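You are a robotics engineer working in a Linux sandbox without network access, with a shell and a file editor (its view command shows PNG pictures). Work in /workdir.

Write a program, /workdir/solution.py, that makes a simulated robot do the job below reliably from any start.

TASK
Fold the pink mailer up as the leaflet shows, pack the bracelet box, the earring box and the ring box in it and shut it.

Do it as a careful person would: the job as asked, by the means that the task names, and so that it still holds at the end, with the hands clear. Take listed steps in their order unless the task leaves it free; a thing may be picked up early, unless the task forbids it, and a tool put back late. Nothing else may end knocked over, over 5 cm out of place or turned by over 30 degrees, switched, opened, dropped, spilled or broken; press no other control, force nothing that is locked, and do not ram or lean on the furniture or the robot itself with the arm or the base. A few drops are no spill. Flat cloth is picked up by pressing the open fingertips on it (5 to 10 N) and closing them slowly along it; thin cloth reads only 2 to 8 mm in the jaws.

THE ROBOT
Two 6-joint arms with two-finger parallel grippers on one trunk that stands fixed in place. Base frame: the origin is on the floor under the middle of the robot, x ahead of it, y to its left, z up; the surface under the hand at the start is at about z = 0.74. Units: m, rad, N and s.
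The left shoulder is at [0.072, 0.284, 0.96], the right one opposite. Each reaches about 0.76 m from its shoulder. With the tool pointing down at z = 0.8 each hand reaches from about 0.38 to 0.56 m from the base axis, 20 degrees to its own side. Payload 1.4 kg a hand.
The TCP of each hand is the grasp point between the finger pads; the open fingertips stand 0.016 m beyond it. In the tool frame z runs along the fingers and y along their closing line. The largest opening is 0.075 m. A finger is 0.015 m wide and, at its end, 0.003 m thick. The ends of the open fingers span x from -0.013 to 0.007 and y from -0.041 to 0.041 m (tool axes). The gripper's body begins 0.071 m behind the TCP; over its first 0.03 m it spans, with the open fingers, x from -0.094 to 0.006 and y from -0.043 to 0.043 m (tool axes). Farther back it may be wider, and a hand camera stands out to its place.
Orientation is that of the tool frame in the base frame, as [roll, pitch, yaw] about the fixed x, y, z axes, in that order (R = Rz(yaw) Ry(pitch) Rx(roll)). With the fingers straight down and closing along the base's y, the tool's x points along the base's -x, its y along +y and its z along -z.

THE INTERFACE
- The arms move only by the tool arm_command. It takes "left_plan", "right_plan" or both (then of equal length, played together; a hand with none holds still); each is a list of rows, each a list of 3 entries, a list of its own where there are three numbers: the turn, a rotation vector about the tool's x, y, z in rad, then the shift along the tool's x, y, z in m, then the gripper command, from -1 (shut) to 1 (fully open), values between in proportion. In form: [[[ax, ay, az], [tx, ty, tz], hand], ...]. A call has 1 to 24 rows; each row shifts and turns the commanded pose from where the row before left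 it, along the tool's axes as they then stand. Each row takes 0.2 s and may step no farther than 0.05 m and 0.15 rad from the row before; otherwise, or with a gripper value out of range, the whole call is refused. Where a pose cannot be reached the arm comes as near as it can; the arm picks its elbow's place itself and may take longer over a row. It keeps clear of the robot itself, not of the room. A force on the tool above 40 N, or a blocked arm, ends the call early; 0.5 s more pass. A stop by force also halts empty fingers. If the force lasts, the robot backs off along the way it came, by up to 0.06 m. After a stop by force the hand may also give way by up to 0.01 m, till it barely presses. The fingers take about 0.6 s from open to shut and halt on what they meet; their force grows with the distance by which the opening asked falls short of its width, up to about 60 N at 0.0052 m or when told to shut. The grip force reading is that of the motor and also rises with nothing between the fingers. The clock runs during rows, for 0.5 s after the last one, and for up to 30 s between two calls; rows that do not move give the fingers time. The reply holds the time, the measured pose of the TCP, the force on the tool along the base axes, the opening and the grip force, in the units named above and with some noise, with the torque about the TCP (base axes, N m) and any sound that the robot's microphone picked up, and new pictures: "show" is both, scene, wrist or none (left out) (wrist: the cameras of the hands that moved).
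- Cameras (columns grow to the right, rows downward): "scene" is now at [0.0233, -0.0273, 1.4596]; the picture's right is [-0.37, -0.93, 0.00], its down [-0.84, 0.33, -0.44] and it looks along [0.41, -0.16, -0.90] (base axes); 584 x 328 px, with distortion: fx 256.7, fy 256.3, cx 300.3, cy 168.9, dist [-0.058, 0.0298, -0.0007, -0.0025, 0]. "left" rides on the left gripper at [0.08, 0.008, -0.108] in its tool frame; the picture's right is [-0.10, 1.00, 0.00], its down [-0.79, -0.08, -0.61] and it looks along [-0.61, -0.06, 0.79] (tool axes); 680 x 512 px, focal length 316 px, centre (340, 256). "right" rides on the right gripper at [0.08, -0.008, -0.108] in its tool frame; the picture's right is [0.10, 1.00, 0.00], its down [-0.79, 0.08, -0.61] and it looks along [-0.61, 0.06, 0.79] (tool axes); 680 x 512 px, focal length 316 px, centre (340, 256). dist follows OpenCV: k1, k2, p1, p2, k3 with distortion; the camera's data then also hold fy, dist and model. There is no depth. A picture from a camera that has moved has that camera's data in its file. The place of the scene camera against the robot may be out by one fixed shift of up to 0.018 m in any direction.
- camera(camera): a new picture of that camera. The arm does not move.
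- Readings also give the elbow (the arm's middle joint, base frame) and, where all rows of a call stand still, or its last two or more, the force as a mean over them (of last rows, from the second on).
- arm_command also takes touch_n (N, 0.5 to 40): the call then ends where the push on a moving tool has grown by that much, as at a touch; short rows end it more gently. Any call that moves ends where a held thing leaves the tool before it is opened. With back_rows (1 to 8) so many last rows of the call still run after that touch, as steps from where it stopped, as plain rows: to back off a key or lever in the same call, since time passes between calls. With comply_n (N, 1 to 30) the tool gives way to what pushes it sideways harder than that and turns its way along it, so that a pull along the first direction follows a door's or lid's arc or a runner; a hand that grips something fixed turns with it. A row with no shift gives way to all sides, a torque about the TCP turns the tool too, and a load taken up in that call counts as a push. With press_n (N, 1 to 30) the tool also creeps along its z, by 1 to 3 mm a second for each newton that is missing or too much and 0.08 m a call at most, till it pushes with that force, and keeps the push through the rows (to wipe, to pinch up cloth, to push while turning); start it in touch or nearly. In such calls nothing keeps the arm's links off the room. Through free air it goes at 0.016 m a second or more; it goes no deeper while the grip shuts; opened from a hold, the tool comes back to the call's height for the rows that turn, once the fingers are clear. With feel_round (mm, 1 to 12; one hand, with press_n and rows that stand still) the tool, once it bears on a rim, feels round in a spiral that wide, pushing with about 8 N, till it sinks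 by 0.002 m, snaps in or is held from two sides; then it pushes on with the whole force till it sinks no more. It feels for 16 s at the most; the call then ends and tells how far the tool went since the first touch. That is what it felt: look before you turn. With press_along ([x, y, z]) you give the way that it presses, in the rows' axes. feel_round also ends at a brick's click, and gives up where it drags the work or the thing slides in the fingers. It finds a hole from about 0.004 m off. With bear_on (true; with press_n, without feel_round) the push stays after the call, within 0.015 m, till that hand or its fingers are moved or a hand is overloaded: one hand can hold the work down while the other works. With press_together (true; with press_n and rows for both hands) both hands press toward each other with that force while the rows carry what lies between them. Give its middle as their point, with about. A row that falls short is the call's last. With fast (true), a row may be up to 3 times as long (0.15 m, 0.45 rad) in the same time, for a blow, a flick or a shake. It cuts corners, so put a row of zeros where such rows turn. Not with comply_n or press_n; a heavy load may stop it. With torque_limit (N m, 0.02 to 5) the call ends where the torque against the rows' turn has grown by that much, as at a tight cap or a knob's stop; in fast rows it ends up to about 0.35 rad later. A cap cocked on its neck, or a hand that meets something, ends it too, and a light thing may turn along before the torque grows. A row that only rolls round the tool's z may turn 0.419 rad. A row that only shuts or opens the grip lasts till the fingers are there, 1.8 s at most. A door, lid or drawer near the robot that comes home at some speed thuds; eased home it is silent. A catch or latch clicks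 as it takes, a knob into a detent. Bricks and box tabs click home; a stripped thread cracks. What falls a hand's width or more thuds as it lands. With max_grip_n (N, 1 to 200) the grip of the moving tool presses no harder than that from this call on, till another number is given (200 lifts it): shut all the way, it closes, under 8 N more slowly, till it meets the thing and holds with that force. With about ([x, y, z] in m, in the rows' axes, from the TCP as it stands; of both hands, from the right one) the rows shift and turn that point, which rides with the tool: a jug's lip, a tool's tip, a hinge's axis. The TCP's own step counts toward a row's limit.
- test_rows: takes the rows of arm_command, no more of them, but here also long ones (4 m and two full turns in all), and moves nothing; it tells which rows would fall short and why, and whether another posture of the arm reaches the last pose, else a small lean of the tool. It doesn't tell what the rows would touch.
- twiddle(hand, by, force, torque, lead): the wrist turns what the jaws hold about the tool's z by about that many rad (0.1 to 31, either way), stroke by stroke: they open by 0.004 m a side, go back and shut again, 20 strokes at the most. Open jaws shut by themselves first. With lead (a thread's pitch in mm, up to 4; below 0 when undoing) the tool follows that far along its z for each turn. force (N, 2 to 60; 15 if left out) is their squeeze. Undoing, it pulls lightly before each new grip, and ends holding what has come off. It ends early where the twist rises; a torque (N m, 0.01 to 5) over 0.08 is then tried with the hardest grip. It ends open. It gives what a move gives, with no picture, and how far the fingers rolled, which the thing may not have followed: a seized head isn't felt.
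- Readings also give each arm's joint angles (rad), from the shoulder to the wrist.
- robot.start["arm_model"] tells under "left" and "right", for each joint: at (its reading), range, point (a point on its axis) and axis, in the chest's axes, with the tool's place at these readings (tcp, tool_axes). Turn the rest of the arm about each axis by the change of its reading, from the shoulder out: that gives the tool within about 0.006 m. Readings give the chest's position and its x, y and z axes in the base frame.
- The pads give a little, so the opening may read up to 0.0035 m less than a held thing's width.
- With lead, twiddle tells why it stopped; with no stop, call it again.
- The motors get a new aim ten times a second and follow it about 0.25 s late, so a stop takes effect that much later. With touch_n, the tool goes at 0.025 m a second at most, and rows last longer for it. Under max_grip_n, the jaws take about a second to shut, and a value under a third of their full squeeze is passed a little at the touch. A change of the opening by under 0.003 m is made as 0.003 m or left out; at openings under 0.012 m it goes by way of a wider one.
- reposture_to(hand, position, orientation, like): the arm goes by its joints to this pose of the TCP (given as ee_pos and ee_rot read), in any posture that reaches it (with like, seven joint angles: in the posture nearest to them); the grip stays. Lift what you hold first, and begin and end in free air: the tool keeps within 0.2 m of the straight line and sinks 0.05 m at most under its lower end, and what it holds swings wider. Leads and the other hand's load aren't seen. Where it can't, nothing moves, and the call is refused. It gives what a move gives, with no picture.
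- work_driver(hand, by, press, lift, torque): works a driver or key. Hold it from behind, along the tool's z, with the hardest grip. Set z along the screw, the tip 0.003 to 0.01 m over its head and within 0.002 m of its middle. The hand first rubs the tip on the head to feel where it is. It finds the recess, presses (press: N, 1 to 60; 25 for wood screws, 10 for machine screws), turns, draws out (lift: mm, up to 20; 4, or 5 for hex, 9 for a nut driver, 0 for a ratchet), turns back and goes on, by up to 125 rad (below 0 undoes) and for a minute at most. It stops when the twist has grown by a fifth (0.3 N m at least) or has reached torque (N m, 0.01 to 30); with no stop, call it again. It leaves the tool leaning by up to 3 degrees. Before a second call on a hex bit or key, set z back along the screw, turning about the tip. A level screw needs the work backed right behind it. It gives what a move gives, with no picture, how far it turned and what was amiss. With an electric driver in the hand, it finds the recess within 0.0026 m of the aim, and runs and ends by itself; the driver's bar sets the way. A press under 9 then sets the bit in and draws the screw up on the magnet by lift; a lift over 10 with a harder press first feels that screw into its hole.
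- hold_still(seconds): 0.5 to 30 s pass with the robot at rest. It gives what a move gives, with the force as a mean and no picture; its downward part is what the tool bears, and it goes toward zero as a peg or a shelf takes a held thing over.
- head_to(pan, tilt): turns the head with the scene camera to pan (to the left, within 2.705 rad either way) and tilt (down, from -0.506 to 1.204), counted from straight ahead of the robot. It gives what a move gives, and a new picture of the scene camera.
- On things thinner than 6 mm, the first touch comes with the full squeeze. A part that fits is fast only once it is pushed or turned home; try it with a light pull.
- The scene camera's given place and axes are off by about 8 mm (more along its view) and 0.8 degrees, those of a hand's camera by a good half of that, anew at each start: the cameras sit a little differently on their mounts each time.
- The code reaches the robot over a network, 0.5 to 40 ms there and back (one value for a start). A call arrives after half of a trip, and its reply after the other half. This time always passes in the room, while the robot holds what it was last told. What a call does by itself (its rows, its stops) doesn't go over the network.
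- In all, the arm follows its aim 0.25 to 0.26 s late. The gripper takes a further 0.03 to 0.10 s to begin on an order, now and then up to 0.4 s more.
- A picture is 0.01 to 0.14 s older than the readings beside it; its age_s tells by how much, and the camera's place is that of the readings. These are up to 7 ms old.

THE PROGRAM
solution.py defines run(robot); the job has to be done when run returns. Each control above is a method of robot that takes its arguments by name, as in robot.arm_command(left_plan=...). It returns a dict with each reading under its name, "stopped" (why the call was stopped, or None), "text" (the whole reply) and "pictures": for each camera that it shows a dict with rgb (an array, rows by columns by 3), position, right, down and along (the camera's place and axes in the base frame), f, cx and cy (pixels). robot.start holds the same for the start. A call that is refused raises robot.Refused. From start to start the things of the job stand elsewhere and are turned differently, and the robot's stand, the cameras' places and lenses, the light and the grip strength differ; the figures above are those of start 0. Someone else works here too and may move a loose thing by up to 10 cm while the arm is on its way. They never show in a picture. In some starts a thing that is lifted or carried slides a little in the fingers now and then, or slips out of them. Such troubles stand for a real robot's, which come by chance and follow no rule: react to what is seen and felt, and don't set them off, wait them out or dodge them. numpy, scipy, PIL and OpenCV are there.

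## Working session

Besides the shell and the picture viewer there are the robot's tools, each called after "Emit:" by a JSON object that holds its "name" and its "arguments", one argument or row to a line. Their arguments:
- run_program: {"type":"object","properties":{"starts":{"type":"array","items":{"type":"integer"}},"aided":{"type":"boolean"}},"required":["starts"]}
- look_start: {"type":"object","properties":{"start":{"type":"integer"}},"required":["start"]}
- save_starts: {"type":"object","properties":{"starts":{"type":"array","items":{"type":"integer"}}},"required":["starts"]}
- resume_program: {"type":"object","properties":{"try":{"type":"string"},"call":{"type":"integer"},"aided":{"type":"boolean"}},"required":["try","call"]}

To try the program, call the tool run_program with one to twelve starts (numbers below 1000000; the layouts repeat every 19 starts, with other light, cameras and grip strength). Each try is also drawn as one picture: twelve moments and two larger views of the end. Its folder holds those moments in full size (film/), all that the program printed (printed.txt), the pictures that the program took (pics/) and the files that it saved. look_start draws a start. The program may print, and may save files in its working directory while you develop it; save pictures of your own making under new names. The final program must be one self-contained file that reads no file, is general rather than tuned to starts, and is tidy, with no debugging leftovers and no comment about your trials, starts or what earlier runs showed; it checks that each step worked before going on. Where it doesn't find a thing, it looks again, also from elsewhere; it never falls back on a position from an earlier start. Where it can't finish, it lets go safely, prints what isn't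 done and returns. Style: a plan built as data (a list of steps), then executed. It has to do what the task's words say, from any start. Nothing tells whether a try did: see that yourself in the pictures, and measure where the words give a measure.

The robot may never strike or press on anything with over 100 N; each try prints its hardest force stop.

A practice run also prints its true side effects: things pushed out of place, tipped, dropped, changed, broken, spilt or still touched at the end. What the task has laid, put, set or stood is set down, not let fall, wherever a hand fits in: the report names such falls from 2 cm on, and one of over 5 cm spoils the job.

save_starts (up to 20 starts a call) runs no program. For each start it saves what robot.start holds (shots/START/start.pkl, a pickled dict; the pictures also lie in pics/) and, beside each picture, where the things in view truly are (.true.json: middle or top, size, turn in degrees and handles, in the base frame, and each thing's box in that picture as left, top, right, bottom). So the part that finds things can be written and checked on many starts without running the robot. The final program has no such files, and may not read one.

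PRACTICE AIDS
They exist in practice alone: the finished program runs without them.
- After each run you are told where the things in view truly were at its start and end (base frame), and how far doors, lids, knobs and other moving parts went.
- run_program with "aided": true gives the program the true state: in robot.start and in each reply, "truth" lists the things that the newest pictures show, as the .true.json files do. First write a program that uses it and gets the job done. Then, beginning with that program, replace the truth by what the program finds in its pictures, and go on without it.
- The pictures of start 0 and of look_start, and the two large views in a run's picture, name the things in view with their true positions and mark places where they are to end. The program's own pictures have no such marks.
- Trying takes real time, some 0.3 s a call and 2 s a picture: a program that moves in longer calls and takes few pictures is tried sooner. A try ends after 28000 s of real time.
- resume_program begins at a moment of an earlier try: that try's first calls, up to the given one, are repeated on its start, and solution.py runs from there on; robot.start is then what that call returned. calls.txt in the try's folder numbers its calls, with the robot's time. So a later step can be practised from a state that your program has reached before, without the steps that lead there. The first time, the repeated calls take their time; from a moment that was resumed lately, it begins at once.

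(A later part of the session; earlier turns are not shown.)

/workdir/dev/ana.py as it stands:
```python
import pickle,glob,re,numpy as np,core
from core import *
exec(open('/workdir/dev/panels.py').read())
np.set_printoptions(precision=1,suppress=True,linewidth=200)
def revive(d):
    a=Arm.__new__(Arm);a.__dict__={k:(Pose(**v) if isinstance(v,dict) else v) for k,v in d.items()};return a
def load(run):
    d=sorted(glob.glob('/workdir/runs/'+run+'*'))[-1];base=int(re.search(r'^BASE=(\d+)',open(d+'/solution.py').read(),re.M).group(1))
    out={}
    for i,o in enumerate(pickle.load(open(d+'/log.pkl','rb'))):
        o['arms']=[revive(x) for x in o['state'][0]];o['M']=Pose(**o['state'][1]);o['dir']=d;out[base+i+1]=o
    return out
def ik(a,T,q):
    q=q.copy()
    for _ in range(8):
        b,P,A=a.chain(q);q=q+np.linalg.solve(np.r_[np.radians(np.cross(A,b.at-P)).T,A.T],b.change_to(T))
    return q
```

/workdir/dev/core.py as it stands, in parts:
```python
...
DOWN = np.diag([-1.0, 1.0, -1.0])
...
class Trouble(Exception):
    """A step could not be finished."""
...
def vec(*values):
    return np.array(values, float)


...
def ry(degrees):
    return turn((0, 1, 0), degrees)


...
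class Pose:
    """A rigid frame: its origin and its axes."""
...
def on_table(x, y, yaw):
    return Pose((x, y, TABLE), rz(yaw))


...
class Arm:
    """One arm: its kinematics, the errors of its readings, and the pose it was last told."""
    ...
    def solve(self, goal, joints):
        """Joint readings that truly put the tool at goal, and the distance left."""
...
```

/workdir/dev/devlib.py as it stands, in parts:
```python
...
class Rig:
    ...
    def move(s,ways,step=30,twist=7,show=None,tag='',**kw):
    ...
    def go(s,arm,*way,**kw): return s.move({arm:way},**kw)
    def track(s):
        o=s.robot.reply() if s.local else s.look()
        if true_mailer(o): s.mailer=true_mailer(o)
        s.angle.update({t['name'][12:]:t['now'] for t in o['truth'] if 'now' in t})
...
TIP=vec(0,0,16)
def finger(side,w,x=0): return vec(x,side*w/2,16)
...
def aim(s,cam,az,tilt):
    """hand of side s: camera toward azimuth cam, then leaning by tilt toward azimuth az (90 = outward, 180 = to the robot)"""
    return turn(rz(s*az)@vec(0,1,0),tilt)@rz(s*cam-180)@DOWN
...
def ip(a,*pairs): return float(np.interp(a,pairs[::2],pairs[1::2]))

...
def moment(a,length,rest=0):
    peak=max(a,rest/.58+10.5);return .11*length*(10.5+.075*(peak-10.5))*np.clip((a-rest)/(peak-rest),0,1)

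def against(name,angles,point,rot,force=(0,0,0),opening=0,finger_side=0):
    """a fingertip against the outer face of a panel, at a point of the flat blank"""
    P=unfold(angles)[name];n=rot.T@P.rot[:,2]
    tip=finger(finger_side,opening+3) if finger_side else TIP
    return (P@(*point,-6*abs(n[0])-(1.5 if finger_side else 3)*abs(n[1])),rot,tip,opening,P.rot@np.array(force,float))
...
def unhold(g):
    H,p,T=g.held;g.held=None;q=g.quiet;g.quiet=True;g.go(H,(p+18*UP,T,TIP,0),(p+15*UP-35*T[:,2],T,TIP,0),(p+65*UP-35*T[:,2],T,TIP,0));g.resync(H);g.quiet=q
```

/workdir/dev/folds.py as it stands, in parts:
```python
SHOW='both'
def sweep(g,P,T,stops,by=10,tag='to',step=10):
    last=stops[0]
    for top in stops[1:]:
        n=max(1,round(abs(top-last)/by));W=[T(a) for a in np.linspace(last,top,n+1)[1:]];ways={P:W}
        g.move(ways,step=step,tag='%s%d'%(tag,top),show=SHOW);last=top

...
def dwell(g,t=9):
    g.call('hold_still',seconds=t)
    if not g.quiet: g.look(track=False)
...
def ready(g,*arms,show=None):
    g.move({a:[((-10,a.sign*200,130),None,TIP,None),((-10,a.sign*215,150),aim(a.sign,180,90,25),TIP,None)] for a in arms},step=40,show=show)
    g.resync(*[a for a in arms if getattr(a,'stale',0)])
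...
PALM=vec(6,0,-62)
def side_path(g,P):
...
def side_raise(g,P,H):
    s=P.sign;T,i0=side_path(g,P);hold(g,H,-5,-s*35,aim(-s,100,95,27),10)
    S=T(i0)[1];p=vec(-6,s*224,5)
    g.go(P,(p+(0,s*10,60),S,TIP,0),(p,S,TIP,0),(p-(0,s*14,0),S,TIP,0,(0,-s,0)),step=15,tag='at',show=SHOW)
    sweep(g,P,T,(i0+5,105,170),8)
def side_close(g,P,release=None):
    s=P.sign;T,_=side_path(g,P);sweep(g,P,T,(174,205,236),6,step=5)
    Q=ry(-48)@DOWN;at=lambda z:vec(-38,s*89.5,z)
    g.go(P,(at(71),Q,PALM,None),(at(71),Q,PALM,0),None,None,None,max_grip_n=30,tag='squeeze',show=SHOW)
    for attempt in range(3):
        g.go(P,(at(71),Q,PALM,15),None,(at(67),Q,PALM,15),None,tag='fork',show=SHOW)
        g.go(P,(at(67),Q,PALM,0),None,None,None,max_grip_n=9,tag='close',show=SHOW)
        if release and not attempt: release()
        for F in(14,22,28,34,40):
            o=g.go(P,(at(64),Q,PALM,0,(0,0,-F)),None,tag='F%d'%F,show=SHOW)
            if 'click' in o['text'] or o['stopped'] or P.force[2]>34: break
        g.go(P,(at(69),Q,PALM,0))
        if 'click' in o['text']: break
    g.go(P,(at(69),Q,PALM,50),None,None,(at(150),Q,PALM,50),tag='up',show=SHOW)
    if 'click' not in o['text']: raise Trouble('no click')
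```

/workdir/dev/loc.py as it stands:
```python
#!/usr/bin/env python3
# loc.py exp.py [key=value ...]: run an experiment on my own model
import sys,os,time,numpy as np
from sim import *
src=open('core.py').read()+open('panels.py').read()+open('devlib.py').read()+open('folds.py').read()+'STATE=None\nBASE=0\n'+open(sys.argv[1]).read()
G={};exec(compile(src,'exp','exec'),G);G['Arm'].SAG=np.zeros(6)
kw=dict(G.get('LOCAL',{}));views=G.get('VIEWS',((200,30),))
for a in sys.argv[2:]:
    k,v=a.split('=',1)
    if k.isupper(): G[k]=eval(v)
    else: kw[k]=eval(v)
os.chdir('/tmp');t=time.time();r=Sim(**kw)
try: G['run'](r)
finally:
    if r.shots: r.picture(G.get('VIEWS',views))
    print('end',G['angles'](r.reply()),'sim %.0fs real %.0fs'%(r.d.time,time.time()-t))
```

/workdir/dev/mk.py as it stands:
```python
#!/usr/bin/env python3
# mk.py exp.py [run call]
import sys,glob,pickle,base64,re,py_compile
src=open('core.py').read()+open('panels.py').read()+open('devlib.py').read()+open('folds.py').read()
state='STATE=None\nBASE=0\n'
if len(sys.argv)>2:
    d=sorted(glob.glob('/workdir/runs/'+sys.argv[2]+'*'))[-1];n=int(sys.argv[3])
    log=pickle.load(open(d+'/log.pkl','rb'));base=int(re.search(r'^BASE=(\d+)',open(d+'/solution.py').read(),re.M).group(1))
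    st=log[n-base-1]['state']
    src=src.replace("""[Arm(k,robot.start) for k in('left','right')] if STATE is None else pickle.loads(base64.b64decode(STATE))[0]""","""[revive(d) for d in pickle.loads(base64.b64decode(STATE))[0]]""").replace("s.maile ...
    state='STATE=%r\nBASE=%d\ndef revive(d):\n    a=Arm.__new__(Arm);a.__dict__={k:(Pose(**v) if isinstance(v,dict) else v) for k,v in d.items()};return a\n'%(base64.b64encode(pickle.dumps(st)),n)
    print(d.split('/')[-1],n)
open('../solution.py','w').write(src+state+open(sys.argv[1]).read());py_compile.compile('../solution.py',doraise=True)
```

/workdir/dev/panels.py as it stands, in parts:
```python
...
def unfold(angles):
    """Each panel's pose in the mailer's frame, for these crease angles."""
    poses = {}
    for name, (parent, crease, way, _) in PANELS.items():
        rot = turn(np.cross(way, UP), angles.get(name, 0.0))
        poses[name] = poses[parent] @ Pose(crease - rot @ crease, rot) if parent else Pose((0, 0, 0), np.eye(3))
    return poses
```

```bash
cd /workdir; tail -22 runs/057_start13/solution.py | cut -c1-250; sed -n 258,280p runs/060_start13/calls.txt | cut -c1-200;  sed -n 258,280p runs/057_start13/calls.txt | cut -c1-200; cd dev; python3 - <<'E'
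from ana import *
L=load('060')
for k in (261,262,263): print(k,L[k]['text'][-900:]);print()
E
```

```text
    g.go(P,(p,R,TIP,0,(0,0,-8)),None,None,None,max_grip_n=12,tag='squeeze',show=SHOW)
    g.go(P,(p,R,TIP,0,(0,0,-22)),None,None,max_grip_n=20,tag='push',show=SHOW)
    g.go(P,(p,R,TIP,0),(p,R,TIP,70),None,None,max_grip_n=200,tag='open',show=SHOW)
    g.go(P,(p-90*R[:,2],R,TIP,70),tag='off',show=SHOW)
STATE=b'gASVkA4AAAAAAABdlCh9lCiMBHNpZGWUjARsZWZ0lIwEc2lnbpRLAYwEemVyb5SMFm51bXB5Ll9jb3JlLm11bHRpYXJyYXmUjAxfcmVjb25zdHJ1Y3SUk5SMBW51bXB5lIwHbmRhcnJheZSTlEsAhZRDAWKUh5RSlChLAUsGhZRoCYwFZHR5cGWUk5SMAmY4lImIh5RSlChLA4wBPJROTk5K/////0r/////SwB0lGKJQzC4Sk
BASE=267
def revive(d):
    a=Arm.__new__(Arm);a.__dict__={k:(Pose(**v) if isinstance(v,dict) else v) for k,v in d.items()};return a
def run(robot):
    g=Rig(robot);L,R=g.arms;P,H=R,L;s=P.sign;SHOW='scene';g.track()
    Q=ry(-48)@DOWN;PALM=vec(6,0,-62);at=lambda z:vec(-38,s*89.5,z)
    def say(o):
        d={t['name'][12:]:t.get('now') for t in o.get('truth',[])};v=[d.get('right '+k,0) for k in('outer wall','wall top','inner wall')];print('   ',v,round(sum(v),1),o['right_width'],o['right_grip_force'])
    say(g.go(P,(at(66),Q,PALM,0),None,None,None,max_grip_n=10,tag='sq',show=SHOW))
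    p=tip_at(g,L)
    say(g.go(L,(p+(6,0,10),aim(1,260,90,40),TIP,0),(p+(8,0,25),None,TIP,0),(p+(0,30,80),None,TIP,0),tag='up',show='scene'));g.resync(L);g.track()
    for F in(12,20,28,36,44):
        o=g.go(P,(at(63),Q,PALM,0,(0,0,-F)),None,None,tag='F%d'%F,show=SHOW);say(o)
        if o['stopped'] or P.force[2]>31: break
    say(g.go(P,(at(68),Q,PALM,0),None,tag='ease',show=SHOW))
    say(g.go(P,(at(68),Q,PALM,40),None,None,max_grip_n=200,tag='open',show=SHOW))
    say(g.go(P,(at(150),Q,PALM,40),None,tag='up',show='both'))
258 530.4 s arm_command
259 532.6 s arm_command
260 535.6 s arm_command
261 537.6 s arm_command
262 539.1 s arm_command
263 540.9 s arm_command
264 541.6 s reposture_to
265 542.9 s arm_command
266 544.1 s arm_command
267 545.0 s arm_command
268 545.9 s arm_command
269 547.0 s arm_command
270 547.9 s arm_command
271 549.7 s arm_command
272 551.5 s arm_command
273 552.8 s arm_command
274 553.9 s arm_command
275 554.9 s arm_command
276 556.5 s arm_command
277 557.9 s arm_command
258 527.5 s arm_command
259 530.0 s arm_command
260 532.2 s arm_command
261 533.5 s arm_command
262 534.9 s arm_command
263 536.4 s arm_command
264 538.2 s arm_command
265 540.4 s arm_command
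266 541.6 s arm_command
267 542.7 s arm_command
268 542.8 s camera
269 544.1 s arm_command
270 545.9 s arm_command
271 546.6 s reposture_to
272 546.6 s camera
273 548.0 s arm_command
274 549.3 s arm_command
275 550.6 s arm_command
276 552.4 s arm_command
277 554.1 s arm_command
278 555.5 s arm_command
261 time_s: 537.6
left_ee_pos: [0.4231, 0.0657, 0.8198]
left_ee_rot: [-2.976, -0.761, -1.71]
left_wrist_force: [0.6, 1.9, 13.5]
left_still pressing with: 9.6
left_torque: [0.23, -0.03, 0.05]
left_width: 0.0
left_grip_force: 41.6
left_joint angles: [0.239, 0.649, 0.0, 2.023, 0.154, 0.85, 1.857]
left_elbow: [0.2349, 0.2571, 1.17]
right_ee_pos: [0.4311, -0.0991, 0.7789]
right_ee_rot: [3.126, 0.874, -3.044]
right_wrist_force: [-0.9, 0.0, 3.9]
right_torque: [-0.07, 0.04, -0.01]
right_width: 0.0147
right_grip_force: 0.4
right_joint angles: [0.606, 0.524, 0.0, 2.335, -0.531, 1.939, 0.34]
right_elbow: [0.1848, -0.213, 1.1891]
right joints allow a turn about the tool's z of: [1.745, -2.443]
chest position: [0.0001, 0.0001, 0.96]
chest axes: [[1.0, 0.0, 0.0002], [0.0, 1.0, 0.0], [-0.0002, 0.0, 1.0]]
head pan, tilt: [0.056, 1.114]

262 time_s: 539.1
left_ee_pos: [0.4231, 0.0657, 0.8198]
left_ee_rot: [-2.976, -0.761, -1.71]
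left_wrist_force: [0.3, 0.7, 12.6]
left_mean force: [0.26, 1.33, 12.72]
left_still pressing with: 9.6
left_torque: [0.18, 0.0, 0.05]
left_width: 0.0
left_grip_force: 41.6
left_joint angles: [0.239, 0.649, 0.0, 2.023, 0.154, 0.85, 1.857]
left_elbow: [0.2349, 0.2571, 1.17]
right_ee_pos: [0.4309, -0.1006, 0.7779]
right_ee_rot: [3.136, 0.874, -3.04]
right_wrist_force: [0.3, -0.3, 3.5]
right_mean force: [-0.76, 0.12, 4.23]
right_torque: [0.02, 0.05, 0.05]
right_width: 0.0099
right_grip_force: 6.4
right_joint angles: [0.606, 0.525, 0.0, 2.337, -0.531, 1.944, 0.34]
right_elbow: [0.185, -0.213, 1.1878]
right joints allow a turn about the tool's z of: [1.745, -2.443]
chest position: [0.0001, 0.0001, 0.96]
chest axes: [[1.0, 0.0, 0.0002], [0.0, 1.0, 0.0], [-0.0002, 0.0, 1.0]]
head pan, tilt: [0.056, 1.114]

263 time_s: 540.9
left_ee_pos: [0.4351, 0.0701, 0.9051]
left_ee_rot: [-2.962, -0.759, -1.716]
left_wrist_force: [0.4, -1.7, -2.8]
left_torque: [-0.07, -0.04, -0.03]
left_width: 0.0
left_grip_force: 41.4
left_joint angles: [0.222, 0.464, 0.0, 1.899, 0.468, 0.848, 1.838]
left_elbow: [0.1951, 0.2699, 1.1961]
right_ee_pos: [0.4312, -0.1011, 0.778]
right_ee_rot: [3.135, 0.874, -3.044]
right_wrist_force: [1.2, 0.7, 2.8]
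right_torque: [-0.11, 0.11, 0.01]
right_width: 0.0084
right_grip_force: 30.0
right_joint angles: [0.604, 0.525, 0.0, 2.339, -0.532, 1.944, 0.34]
right_elbow: [0.1851, -0.2139, 1.1879]
left joints allow a turn about the tool's z of: [4.014, -0.175]
chest position: [0.0002, 0.0001, 0.96]
chest axes: [[1.0, 0.0, 0.0], [0.0, 1.0, 0.0], [0.0, 0.0, 1.0]]
head pan, tilt: [0.056, 1.114]
```

```bash
cd /workdir/dev; python3 - <<'E'
s=open('folds.py').read()
i=s.index('def side_close')
s=s[:i]+'''def side_close(g,P,release=None):
    s=P.sign;T,_=side_path(g,P);sweep(g,P,T,(174,236),6,step=5)
    Q=ry(-48)@DOWN;at=lambda z:vec(-38,s*89.5,z)
    g.go(P,(at(71),Q,PALM,None),(at(71),Q,PALM,0),None,None,None,max_grip_n=30,tag='squeeze',show=SHOW)
    if release: release()
    for attempt in range(3):
        g.go(P,(at(71),Q,PALM,15),None,(at(66),Q,PALM,15),None,tag='fork')
        g.go(P,(at(66),Q,PALM,0),None,None,None,None,max_grip_n=9,tag='close',show=SHOW)
        for F in(14,22,28,33,37):
            o=g.go(P,(at(64),Q,PALM,0,(0,0,-F)),None,tag='F%d'%F,show=SHOW)
            if 'click' in o['text'] or o['stopped'] or P.force[2]>31: break
        g.go(P,(at(69),Q,PALM,0))
        if 'click' in o['text']: break
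    g.go(P,(at(69),Q,PALM,50),None,None,(at(150),Q,PALM,50),tag='up',max_grip_n=200,show=SHOW)
    if 'click' not in o['text']: raise Trouble('no click')
'''
open('folds.py','w').write(s)
E
cat > e34.py <<'E'
LOCAL=dict(mailer=(426,-19,10),latched=('right',),rest={'right lid wing':18,'back wall':85,'lid':-15,'front wall':85,'right inner wall':95,'right outer wall':89,'right wall top':84,'left inner wall':20,'right front ear':90,'left front ear':85,'right back ear':90,'left back ear':85});VIEWS=((180,5),(270,5))
def run(robot):
    global SHOW
    g=Rig(robot);L,R=g.arms;g.angle={'back wall':88,'lid':-13,'front wall':88};g.track();SHOW='scene'
    ready(g,L,R);g.track()
    side_raise(g,L,R);side_close(g,L);unhold(g);ready(g,L,R,show='both');g.track()
E
./mk.py e34.py 057 278
```

```text
057_start13 278
```

Emit:
{"name": "resume_program", "arguments": {
  "try": "057_start13",
  "call": 278,
  "aided": true
}}

```text
start 13: the program ran to its end; ended at 598 s after 19 calls; force stops 0; side effects: none; picture: runs/061_start13/film.png
truly, at the start (base frame, m): pink mailer middle [0.421, 0.005, 0.741], turned -97.0 degrees; bracelet box middle [0.419, -0.299, 0.749], turned 132.0 degrees; pink mailer inside top [0.425, 0.005, 0.743], turned -97.0 degrees; earring box middle [0.318, -0.262, 0.749], turned -94.0 degrees; ring box middle [0.395, 0.36, 0.75], turned -80.0 degrees; pink mailer left front ear middle [0.35, 0.129, 0.741], turned to -0.0 degrees (shut 90.0, open 0.0); pink mailer right wall top middle [0.403, -0.152, 0.741], turned to 0.0 degrees (shut 90.0, open 0.0); pink mailer right inner wall middle [0.399, -0.185, 0.741], turned to 0.0 degrees (shut 90.0, open 0.0); pink mailer right outer wall middle [0.407, -0.118, 0.741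], turned to -0.0 degrees (shut 90.0, open 0.0); pink mailer right front ear middle [0.323, -0.099, 0.741], turned to -0.0 degrees (shut 90.0, open 0.0); pink mailer front wall middle [0.335, 0.015, 0.741], turned to 0.0 degrees (shut 90.0, open 0.0); pink mailer left outer wall middle [0.436, 0.128, 0.741], turned to -0.0 degrees (shut 90.0, open 0.0); pink mailer left wall top middle [0.44, 0.162, 0.741], turned to 0.0 degrees (shut 90.0, open 0.0); pink mailer right back ear middle [0.493, -0.119, 0.741], turned to 0.0 degrees (shut 90.0, open 0.0); pink mailer left inner wall middle [0.444, 0.195, 0.741], turned to 0.0 degrees (shut 90.0, open 0.0); pink mailer left back ear middle [0.52, 0.109, 0.741], turned to 0.0 degrees (shut 90.0, open 0.0)
truly, at the end (base frame, m): pink mailer middle [0.425, -0.018, 0.741], turned -80.0 degrees; bracelet box middle [0.419, -0.299, 0.749], turned 132.0 degrees; pink mailer inside top [0.429, -0.017, 0.743], turned -80.0 degrees; earring box middle [0.318, -0.271, 0.749], turned -106.0 degrees; ring box middle [0.395, 0.36, 0.75], turned -80.0 degrees; pink mailer right lid wing middle [0.509, -0.109, 0.857], turned to 13.5 degrees (shut 90.0, open 0.0); pink mailer left lid wing middle [0.478, 0.097, 0.856], turned to -1.4 degrees (shut 90.0, open 0.0); pink mailer left wall top middle [0.41, 0.071, 0.803], turned to 80.0 degrees (shut 90.0, open 0.0); pink mailer right wall top middle [0.441, -0.107, 0.803], turned to 83.0 degrees (shut 90.0, open 0.0); pink mailer left outer wall middle [0.409, 0.074, 0.772], turned to 89.6 degrees (shut 90.0, open 0.0); pink mailer right outer wall middle [0.442, -0.11, 0.772], turned to 89.6 degrees (shut 90.0, open 0.0); pink mailer left inner wall middle [0.41, 0.067, 0.774], turned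 to 99.2 degrees (shut 90.0, open 0.0); pink mailer right inner wall middle [0.44, -0.103, 0.773], turned to 96.3 degrees (shut 90.0, open 0.0); pink mailer left back ear middle [0.44, 0.076, 0.77], turned to 89.5 degrees (shut 90.0, open 0.0); pink mailer right back ear middle [0.472, -0.101, 0.77], turned to 89.5 degrees (shut 90.0, open 0.0); pink mailer lid middle [0.495, -0.006, 0.855], turned to -16.7 degrees (shut 90.0, open 0.0)
truly, parts that move: pink mailer left front ear turns from 90 (shut) to 0 (open) degrees: -0 at the start, -0 to 90 on the way, 89.5 at the end; pink mailer right wall top turns from 90 (shut) to 0 (open) degrees: 0 at the start, 0 to 84.4 on the way, 83 at the end; pink mailer right inner wall turns from 90 (shut) to 0 (open) degrees: 0 at the start, 0 to 121.9 on the way, 96.3 at the end; pink mailer right outer wall turns from 90 (shut) to 0 (open) degrees: -0 at the start, -0 to 90.5 on the way, 89.6 at the end; pink mailer right front ear turns from 90 (shut) to 0 (open) degrees: -0 at the start, -0 to 90 on the way, 89.5 at the end; pink mailer front wall turns from 90 (shut) to 0 (open) degrees: 0 at the start, 0 to 89.3 on the way, 89.3 at the end; pink mailer left outer wall turns from 90 (shut) to 0 (open) degrees: -0 at the start, -0 to 90.4 on the way, 89.6 at the end; pink mailer left wall top turns from 90 (shut) to 0 (open) degrees: 0 at the start, 0 to 84.3 on the way, 80 at the end
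279 look Lbe=85 Lfe=85 Rbe=90 Rfe=90 Ri=96 Ro=90 Rt=83 Rw=14 b=91 lid=-17 M426,-19,741 10 t0
280  l(-11,214,150) e(-1,-1,0) F(2,1,-1) w0 r(-10,-216,150) e(0,-1,0) F(-7,3,-2) w40   
281 look Lbe=85 Lfe=85 Li=20 Rfe=90 Ri=96 Ro=90 Rt=83 Rw=14 M426,-19,741 10 t0
283 hold r(-11,-39,3) e(-6,-4,-4) F(2,0,12) w0   
284 at l(-7,209,5) e(-1,-1,0) F(-2,0,2) w0 Lfe=85 Li=20 Rbe=90 Rfe=90 Ri=96 Ro=90 Rt=83 b=91 f=88 M426,-19,741 10 t0  
285 to105 l(-7,117,104) e(-2,-1,0) F(2,2,-2) w38 Lfe=86 Li=38 Lo=58 Lt=10 Rbe=90 Rfe=90 Ri=96 Ro=90 Rt=83 b=91 f=88 M426,-19,741 10 t0  
286 to170 l(5,51,77) e(-7,3,-4) F(-1,1,3) w67 Lbe=90 Lfe=90 Li=50 Lo=90 Lt=32 Rbe=90 Rfe=90 Ri=96 Ro=90 Rt=83 f=88 M426,-19,741 10 t0  
287 to236 l(21,63,34) e(1,1,-1) F(-3,2,3) w34 Lbe=89 Lfe=89 Li=63 Lo=88 Lt=84 Rbe=90 Rfe=90 Ri=96 Ro=90 Rt=83 b=91 f=88 M426,-18,741 10 t0  
288 squeeze l(-36,89,72) e(2,0,1) F(0,-3,3) w9 Lbe=90 Lfe=90 Li=108 Lo=90 Lt=72 Rbe=90 Rfe=90 Ri=96 Ro=90 Rt=83 b=91 f=88 M426,-18,741 10 t0  
289 fork l(-38,90,66) e(0,0,0) F(-1,-1,2) w15   
290 close l(-38,89,67) e(0,-1,1) F(1,-1,1) w9 Lbe=90 Lfe=90 Li=106 Lo=90 Lt=74 Rbe=90 Rfe=90 Ri=96 Ro=90 Rt=83 b=91 f=88 M426,-18,741 10 t0  
291 F14 l(-40,91,61) e(-2,2,-3) F(1,-3,18) w9 Lbe=90 Lfe=90 Li=100 Lo=90 Lt=80 Rbe=90 Rfe=90 Ri=96 Ro=90 Rt=83 b=91 f=88 M426,-18,741 10 t0 heard: click, click 
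292  l(-38,89,67) e(0,0,-2) F(3,-5,-4) w9   
293 up l(-38,90,149) e(0,0,-1) F(0,0,-4) w50 Lbe=90 Li=99 Lo=90 Lt=80 Rbe=90 Rfe=90 Ri=96 Ro=90 Rt=83 f=89 M425,-18,741 10 t0  
296  l(-9,215,150) e(1,0,0) F(-5,0,-1) w50 r(-9,-214,151) e(1,1,1) F(-8,3,-1) w0 Lbe=90 Li=99 Lo=90 Lt=80 Rbe=90 Ri=96 Ro=90 Rt=83 Rw=14 lid=-17 M425,-18,741 10 t0  
297 look Lbe=90 Li=99 Lo=90 Lt=80 Rbe=90 Ri=96 Ro=90 Rt=83 Rw=14 lid=-17 M425,-18,741 10 t0
```

```bash
cd /workdir; ls runs/061_start13/pics | tail; cd dev; cat mont.py | head -16; python3 mont.py 061 3 1.0 $(ls ../runs/061_start13/pics | grep png | tail -4 | sed 's/.png//')
```

```text
352_scene.json
352_scene.png
355_left.json
355_left.png
355_right.json
355_right.png
355_scene.json
355_scene.png
356_scene.json
356_scene.png
import sys,glob
from PIL import Image, ImageDraw
# usage: mont.py run cols scale name1 name2 ...   (wrist pictures are turned 180 deg)
run=sorted(glob.glob('/workdir/runs/'+sys.argv[1]+'*'))[-1]; cols=int(sys.argv[2]); sc=float(sys.argv[3])
fs=[]
for n in sys.argv[4:]: fs+=sorted(glob.glob(run+'/pics/'+n+'*.png'))
ims=[]
for f in fs:
    im=Image.open(f).convert('RGB')
    if 'scene' not in f: im=im.rotate(180)
    im=im.resize((int(im.width*sc),int(im.height*sc)),Image.LANCZOS)
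    ImageDraw.Draw(im).text((3,3),f.split('/')[-1][:-4],fill=(255,255,0)); ims.append(im)
W=max(i.width for i in ims);H=max(i.height for i in ims)
out=Image.new('RGB',(W*min(cols,len(ims)),H*((len(ims)+cols-1)//cols)))
for k,i in enumerate(ims): out.paste(i,((k%cols)*W,(k//cols)*H))
out.save('/tmp/a.png'); print(out.size)
(2040, 1024)
```

View /workdir/runs/061_start13/film.png

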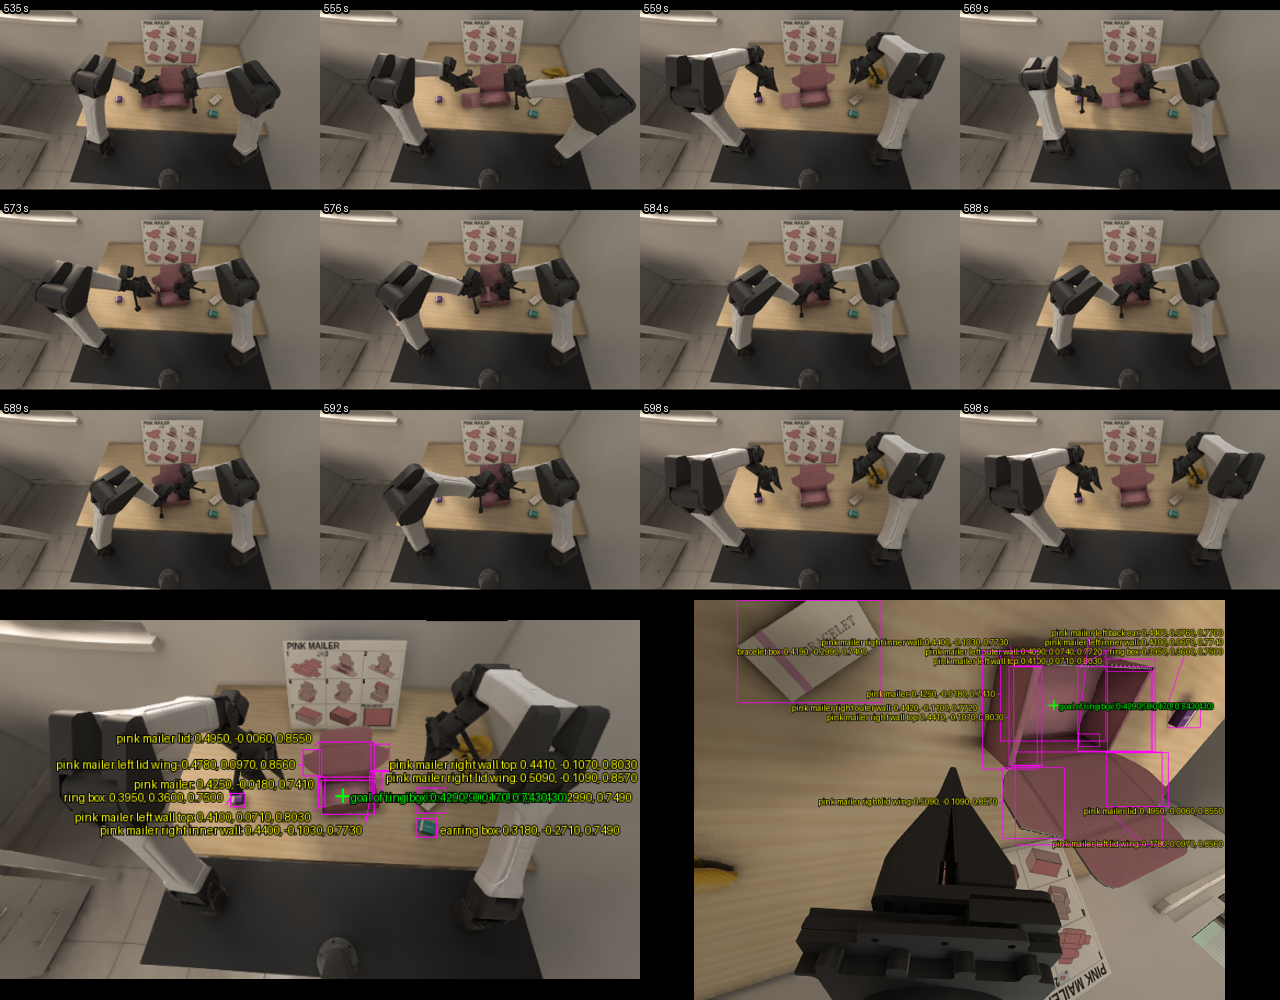

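```bash
cd /workdir/dev; cat >> folds.py <<'E'


def in_plane(s,gamma,cam):
    """tool axes in a panel's flat frame: fingers in its plane, gamma from the lid's length toward side s; cam +1 outward, -1 inward"""
    a=np.radians(gamma);z=-vec(np.cos(a),s*np.sin(a),0);x=cam*vec(-np.sin(a),s*np.cos(a),0)
    return np.c_[x,np.cross(z,x),z]
def lid_frame(name,lid,**kw):
    return unfold({'back wall':90,'lid':lid,name:kw.get('a',lid)})[name]
WG,WL,WR=70,66,22
def wing_grip(P,lid,a,op=0,out=0):
    s=P.sign;U=lid_frame(P.side+' lid wing',lid,a=a);R=in_plane(s,WG,1)
    return (U@(vec(117.5+WL,s*(81.7+WR),1.5)-out*R[:,2]),U.rot@R,TIP,op)
TG,TC,TB=35,1,118
def tuck_crease(g,P,H):
    s=P.sign;l0=g.angle.get('lid',-16)
    def T(b,lid,op=0,out=0):
        U=lid_frame('tuck flap',lid,a=b);R=in_plane(s,TG,TC)
        return (U@(vec(227.4+24,s*35,1.5)-out*R[:,2]),U.rot@R,TIP,op)
    a0=g.angle.get(H.side+' lid wing',0)
    g.move({P:[T(0,l0,60,70),T(0,l0,60)],H:[wing_grip(H,l0,a0,50,70),wing_grip(H,l0,a0,50)]},tag='at',show=SHOW)
    g.move({P:[T(0,l0),None],H:[wing_grip(H,l0,a0),None]},tag='grip',max_grip_n=40,show=SHOW)
    g.go(P,*[T(b,l0) for b in np.linspace(0,TB,9)[1:]],tag='turn',show=SHOW)
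    g.go(P,T(100,l0),T(80,l0),T(62,l0),T(62,l0,20),T(62,l0,20,50),tag='back',show=SHOW)
WB=92
def wings_crease(g,P,H):
    l0=g.angle.get('lid',-16);a0=g.angle.get(P.side+' lid wing',0);A=(P,H)
    g.go(P,wing_grip(P,l0,a0+25,50,110),wing_grip(P,l0,a0,50,60),wing_grip(P,l0,a0,50),wing_grip(P,l0,a0),None,tag='grip',show=SHOW)
    g.move({a:[wing_grip(a,l0,b) for b in np.linspace(20,WB,7)] for a in A},tag='turn',show=SHOW)
    g.move({a:[wing_grip(a,l0,70),wing_grip(a,l0,48),wing_grip(a,l0,48,24),wing_grip(a,l0,48,24,60)] for a in A},tag='back',show=SHOW)
SG,SL,SA,LD=62,84,122,54
def lid_lower(g,*A):
    l0=g.angle.get('lid',-16)
    def T(P,lid,a,w,F=0,down=0,out=0):
        s=P.sign;U=lid_frame('lid',lid);R=in_plane(s,SG,-1);r=ip(a,45,36,SA,30);W=lid_frame(P.side+' lid wing',lid,a=a)
        p=W@(117.5+SL,s*(81.7+r),-1-3*max(0,np.sin(np.radians(a-20))));side=int(np.sign(R[2,1]))
        return (p+(0,s*out,0),U.rot@R,finger(side,w),w,(0,-s*F,-down))
    w1=30*np.sin(np.radians(SA))+1
    g.move({P:[T(P,l0,45,50,out=70),T(P,l0,45,50,out=15)] for P in A},tag='at',show=SHOW)
    g.move({P:[T(P,l0,45,50),T(P,l0,65,50,2),T(P,l0,85,50,3.5),T(P,l0,105,45,3.5),T(P,l0,SA,w1,2)] for P in A},step=12,tag='in',show=SHOW)
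    g.move({P:[T(P,f,SA,w1,2,3) for f in np.linspace(l0,LD,8)] for P in A},step=12,tag='down',show=SHOW)
    g.move({P:[T(P,LD,95,42),T(P,LD,90,50,out=10),T(P,LD-10,90,50,out=70)] for P in A},step=12,tag='off',show=SHOW)
TR,TE=27,122
def lid_shut(g,P,H):
    l0=g.angle['lid'];b0=g.angle.get('tuck flap',60);h=H.sign
    B=aim(h,180,60,20)
    g.go(H,((95,h*120,130),B,TIP,0),((80,0,110),B,TIP,0),((72,0,22),B,TIP,0),((65,0,22),B,TIP,0),tag='stop',show=SHOW)
    Q=ry(-42)@DOWN
    def T(lid,b,f=1,off=0):
        U=lid_frame('tuck flap',lid,a=b);n=Q.T@U.rot[:,2];F=f*moment(b,154,b0)/TR
        return (U@(227.4+TR,0,-6*abs(n[0])-off),Q,TIP,50,-F*lid_frame('lid',lid).rot[:,0]+f*U.rot[:,2]*.7)
    g.go(P,(T(l0,b0,0,60)[0]+(0,P.sign*100,0),Q,TIP,50),T(l0,b0,0,50),T(l0,b0,0,5),tag='at',show=SHOW)
    l1=min(l0+4,52)
    g.move({P:[T(l0+(l1-l0)*k,b0+(TE-b0)*k) for k in np.linspace(0,1,7)],H:[((65,0,22),B,TIP,0,(-4*k,0,0)) for k in np.linspace(0,1,7)]},step=8,tag='fold',show=SHOW)
    g.go(P,T(58,TE),T(64,TE-2),T(70,TE-8),T(75,TE-15),step=6,tag='enter',show=SHOW)
    p=T(75,TE-15)[0]
    g.move({P:[(p+(-18,0,0),Q,TIP,50),(p+(-12,0,40),Q,TIP,50),((-32,0,110),Q,TIP,50)],H:[((75,0,22),B,TIP,0),((85,h*30,110),B,TIP,0),((85,h*200,130),B,TIP,0)]},tag='over',show=SHOW)
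    g.go(P,((-34,0,85),Q,TIP,50,(0,0,-3)),((-36,0,68),Q,TIP,50,(0,0,-4)),((-36,0,68),Q,TIP,50,(0,0,-8)),None,step=8,tag='press',show=SHOW);dwell(g)
    g.go(P,((-36,0,75),Q,TIP,50),((-45,0,140),Q,TIP,50),tag='up',show=SHOW)
E
cat > e35.py <<'E'
LOCAL=dict(mailer=(415,-10,5),latched=('right','left'),rest={'right lid wing':14,'back wall':88,'lid':-15,'front wall':88,**{s+k:v for s in('left','right') for k,v in {' inner wall':95,' outer wall':89,' wall top':84,' front ear':90,' back ear':90}.items()}});VIEWS=((180,5),(270,5))
def run(robot):
    global SHOW
    g=Rig(robot);L,R=g.arms;g.angle={'lid':-16};SHOW='scene'
    g.track();ready(g,L,R)
    tuck_crease(g,R,L);wings_crease(g,R,L);g.track();lid_lower(g,L,R);ready(g,L,R);g.track();lid_shut(g,R,L);ready(g,L,R,show='both');g.track();dwell(g)
E
cat > f3 <<'E'
#!/bin/bash
sed -E 's/[LR](be|fe|i|o|t)=[0-9]* //g; s/ [bf]=[0-9]*//g; s/[lr][bf]e~[lr][oi]w:[0-9]* *//g; s/base~[lr][bf]e:[0-9]* *//g; s/[lr][bf]e~[lr]wt:[0-9]* *//g' | ./flt ${1:-260}
E
chmod +x f3; ./loc.py e35.py | ./f3
```

```text
1 l(-10,216,150) e(0,1,0) F(5,0,0) w75 r(-10,-216,150) e(0,-1,0) F(-5,1,-1) w75 Rw=14 lid=-15 M415,-10,740 5 t0 
 IK miss right 4 [ 9.2 50.7 42.2 88. 57.6 -34.9]
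 IK miss right 63 [ 10.5 60. 21.3 88. 56.6 -40.3]
 IK miss right 106 [ 11.7 58.4 22. 88. 55.6 -45.6]
 IK miss right 102 [ 12.9 57.9 22. 85.9 54.8 -50.9]
 IK miss right 99 [ 14. 57.4 22. 83.7 54. -56.4]
 IK miss right 96 [ 15.1 57. 22. 82.5 53.4 -61.9]
 IK miss right 94 [ 16.1 56.6 22. 81.7 52.8 -67.6]
 IK miss right 94 [ 17.1 56.3 22. 81.2 52.4 -73.3]
 IK miss right 86 [ 18.6 58.2 22. 81.4 52.4 -71.7]
 IK miss right 77 [ 20.1 60.2 22. 81.5 52.3 -70. ]
 IK miss right 68 [ 21.7 62.2 22. 81.7 52.3 -68.4]
end Rw=14 lid=-15 M415,-10,740 5 t0 sim 4s real 1sTraceback (most recent call last):
  File "/workdir/dev/./loc.py", line 13, in <module>
    try: G['run'](r)
         ~~~~~~~~^^^
  File "exp", line 737, in run
  File "exp", line 691, in tuck_crease
  File "exp", line 412, in move
  File "exp", line 361, in call
  File "/workdir/dev/sim.py", line 99, in arm_command
    o=s.rows(show,max_grip_n,**kw)
  File "/workdir/dev/sim.py", line 111, in rows
    t,sh,g=kw[k+'_plan'][r];assert np.linalg.norm(t)<=.15 and np.linalg.norm(sh)<=.05
                                   ^^^^^^^^^^^^^^^^^^^^^^^^^^^^^^^^^^^^^^^^^^^^^^^^^^
AssertionError
```

```bash
cd /workdir/dev; cat > reach.py <<'E'
import pickle,numpy as np
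src=open('/workdir/dev/core.py').read()+open('/workdir/dev/panels.py').read()+open('/workdir/dev/devlib.py').read()+open('/workdir/dev/folds.py').read()
exec(src)
st=pickle.load(open('/workdir/shots/13/start.pkl','rb'));L,R=Arm('left',st),Arm('right',st)
def margin(P,way,M):
    q=P.solve(Pose((330,P.sign*220,900),aim(P.sign,180,90,25)),P.joints)[0];worst=99;E=0;wj=0
    for w in way:
        rot=M.rot@w[1];G=Pose(M@w[0]-rot@w[2],rot);q,e=P.solve(G,q);m=np.minimum(q-P.limits[:,0],P.limits[:,1]-q)
        if m.min()<worst: worst,wj=m.min(),m.argmin()
        E=max(E,e)
    return '%3.0f(j%d)'%(worst,wj) if E<1 else '  x%-4.0f'%E
E
python3 - <<'E'
from reach import *
print(R.limits.T)
for cam in(1,-1):
  for G in(20,35,50,65,80):
    def T(b,lid):
        U=lid_frame('tuck flap',lid,a=b);Q=in_plane(-1,G,cam);return (U@vec(251,-35,1.5),U.rot@Q,TIP)
    print('tuck',cam,G,*[margin(R,[T(b,l) for b in np.linspace(0,118,6)],on_table(x,0,0)) for l in(-16,-4) for x in(370,400,425)])
for G in(45,55,70,85):
    import reach;reach.WG=G
    print('wing',G,*[margin(R,[reach.wing_grip(R,l,b) for b in np.linspace(0,92,6)],on_table(x,0,0)) for l in(-16,-4) for x in(370,400,425)])
for G in(45,62,75,90):
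    def T(l):
        U=lid_frame('lid',l);return (U@vec(200,-65,15),U.rot@in_plane(-1,G,-1),TIP)
    print('staple',G,*[margin(R,[T(b) for b in np.linspace(l,55,6)],on_table(x,0,0)) for l in(-16,-4,10) for x in(370,400,425)])
E
```

```text
[[-148.  -88.    2.  -88.    2. -118.]
 [ 173.  118.  175.   88.  178.  118.]]
tuck 1 20   x183    x149    x123    x452    x412    x368 
tuck 1 35   x250    x192    x152    x543    x427    x399 
tuck 1 50   x253    x184    x542    x460    x390    x367 
tuck 1 65   x171    x121    x89     x337    x270    x203 
tuck 1 80   x77     x48     x26     x148    x108    x81  
tuck -1 20   x299    x227    x175    x491    x424    x400 
tuck -1 35   x219    x160    x121    x381    x355    x298 
tuck -1 50   x121    x86     x60     x252    x193    x154 
tuck -1 65   x50     x28     x10     x117    x89     x68  
tuck -1 80   x87     x79     x72     x73     x66     x61  
wing 45  23(j3)  16(j3)   8(j3)  43(j3)  39(j3)  34(j3)
wing 55  29(j3)  23(j3)  16(j3)  34(j4)  33(j4)  33(j4)
wing 70  17(j4)  17(j4)  17(j4)  18(j4)  18(j4)  18(j4)
wing 85   3(j4)   3(j4)   3(j4)   x4      3(j4)   3(j4)
staple 45  10(j3)  12(j5)  13(j5)  10(j3)  12(j5)  13(j5)  10(j3)  12(j5)  13(j5)
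staple 62   7(j3)  12(j5)  12(j5)   7(j3)  11(j5)  12(j5)   7(j3)  12(j5)  12(j5)
staple 75   0(j5)   2(j5)   3(j5)   0(j5)   2(j5)   3(j5)   2(j5)   4(j5)   5(j5)
staple 90   x228    x226    x225    x186    x192    x190    x136    x152    x150 
```

```bash
cd /workdir/dev; python3 - <<'E'
s=open('folds.py').read()
i=s.index('WG,WL,WR=');j=s.index('SG,SL,SA,LD')
s=s[:i]+'''WG,WL,WR,LU=60,62,22,-6
def wing_grip(P,lid,a,op=0,out=0,r=None):
    s=P.sign;U=lid_frame(P.side+' lid wing',lid,a=a);R=in_plane(s,WG,1)
    return (U@(vec(117.5+WL,s*(81.7+(WR if r is None else r)),1.5)-out*R[:,2]),U.rot@R,TIP,op)
TB=122
def tuck_crease(g,P,H):
    s=P.sign;l0=g.angle.get('lid',-16);a0=g.angle.get(H.side+' lid wing',0)
    def T(b,f=1,off=0):
        p,R,_,_,F=against('tuck flap',{'back wall':90,'lid':LU,'tuck flap':b},(227.4+38,-s*10),aim(s,180,ip(b,20,85,110,125),ip(b,20,50,110,40)),(0,0,f*moment(b,154)/38))
        return (p+off,R,TIP,0,F)
    g.move({P:[T(0,0,(38,s*130,40)),T(0,0,(38,s*20,0))],H:[wing_grip(H,l0,a0,50,70),wing_grip(H,l0,0,50,r=-14)]},tag='at',show=SHOW)
    g.go(H,wing_grip(H,l0,0,r=-14),None,wing_grip(H,LU,0,r=-14),tag='grip',max_grip_n=200,show=SHOW)
    sweep(g,P,T,(-15,45,90,TB),12)
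    g.go(P,T(100,0),T(75,0),T(55,0,(0,0,10)),T(55,0,(0,s*130,20)),tag='back',show=SHOW)
WB=92
def wings_crease(g,P,H):
    a0=g.angle.get(P.side+' lid wing',0);A=(P,H);l0=LU
    g.go(P,wing_grip(P,l0,a0+25,50,110),wing_grip(P,l0,a0,50,60),wing_grip(P,l0,a0,50),wing_grip(P,l0,a0),None,tag='grip',max_grip_n=40,show=SHOW)
    g.go(H,wing_grip(H,l0,0,20,r=-14),wing_grip(H,l0,0,20),wing_grip(H,l0,0),None,tag='regrip',max_grip_n=40,show=SHOW)
    g.move({a:[wing_grip(a,l0,b) for b in np.linspace(20,WB,7)] for a in A},tag='turn',show=SHOW)
    g.move({a:[wing_grip(a,l0,70),wing_grip(a,l0,48),wing_grip(a,l0,48,24),wing_grip(a,l0,48,24,60)] for a in A},tag='back',max_grip_n=200,show=SHOW)
'''+s[j:]
open('folds.py','w').write(s)
E
./loc.py e35.py 2>&1| ./f3
```

```text
1 l(-10,216,150) e(0,1,0) F(5,0,0) w75 r(-10,-216,150) e(0,-1,0) F(-5,1,-1) w75 Rw=14 lid=-15 M415,-10,740 5 t0 
 IK miss right 8 [ 2.5 54.3 40.2 88. 53.7 -3.9]
 IK miss right 64 [ 2.8 64.5 18.3 88. 51.8 -3.6]
 IK miss right 94 [ 3.2 62.2 22. 88. 49.8 -3.1]
 IK miss right 86 [ 3.5 62.3 22. 86. 47.8 -2.6]
 IK miss right 80 [ 3.8 62.3 22. 83.7 45.8 -2. ]
 IK miss right 74 [ 4.2 62.4 22. 82.4 43.9 -1.3]
 IK miss right 70 [ 4.5 62.5 22. 81.5 41.9 -0.5]
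 IK miss right 67 [ 4.9 62.7 22. 80.9 39.9 0.3]
 IK miss right 54 [ 7.7 63.9 22. 80.6 39.8 4.4]
 IK miss right 42 [10.6 65.1 22. 80.1 39.8 8.5]
 IK miss right 34 [13.4 66.3 22. 79.4 40. 12.7]
 IK miss right 35 [16.2 67.5 22. 78.5 40.3 16.8]
end Rw=14 lid=-15 M415,-10,740 5 t0 sim 4s real 1s
Traceback (most recent call last):
 File "/workdir/dev/./loc.py", line 13, in <module>
 try: G['run'](r)
 ~~~~~~~~^^^
 File "exp", line 737, in run
 File "exp", line 690, in tuck_crease
 File "exp", line 412, in move
 File "exp", line 361, in call
 File "/workdir/dev/sim.py", line 99, in arm_command
 o=s.rows(show,max_grip_n,**kw)
 File "/workdir/dev/sim.py", line 111, in rows
 t,sh,g=kw[k+'_plan'][r];assert np.linalg.norm(t)<=.15 and np.linalg.norm(sh)<=.05
 ^^^^^^^^^^^^^^^^^^^^^^^^^^^^^^^^^^^^^^^^^^^^^^^^^^
AssertionError
```

```bash
cd /workdir/dev; python3 - <<'E'
from reach import *
s=-1
for az,t in((85,50),(90,60),(90,70),(100,60),(110,50)):
    T=lambda b,off=0:(against('tuck flap',{'back wall':90,'lid':-6,'tuck flap':b},(265,10),aim(s,180,az,t))[0]+off,aim(s,180,az,t),TIP)
    print(az,t,*[margin(R,[T(0,(38,s*130,20)),T(0,(38,s*20,0)),T(0),T(60),T(120)],on_table(x,0,0)) for x in(340,360,380,400,420)])
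E
```

```text
85 50  11(j3)   5(j3)   x28     x373    x28  
90 60  24(j3)  20(j3)  15(j3)   7(j3)   x27  
90 70  18(j4)  18(j4)  18(j4)  13(j3)   x345 
100 60  30(j4)  30(j4)  30(j4)  30(j4)  30(j4)
110 50  45(j4)  44(j4)  44(j4)  43(j3)  39(j3)
```

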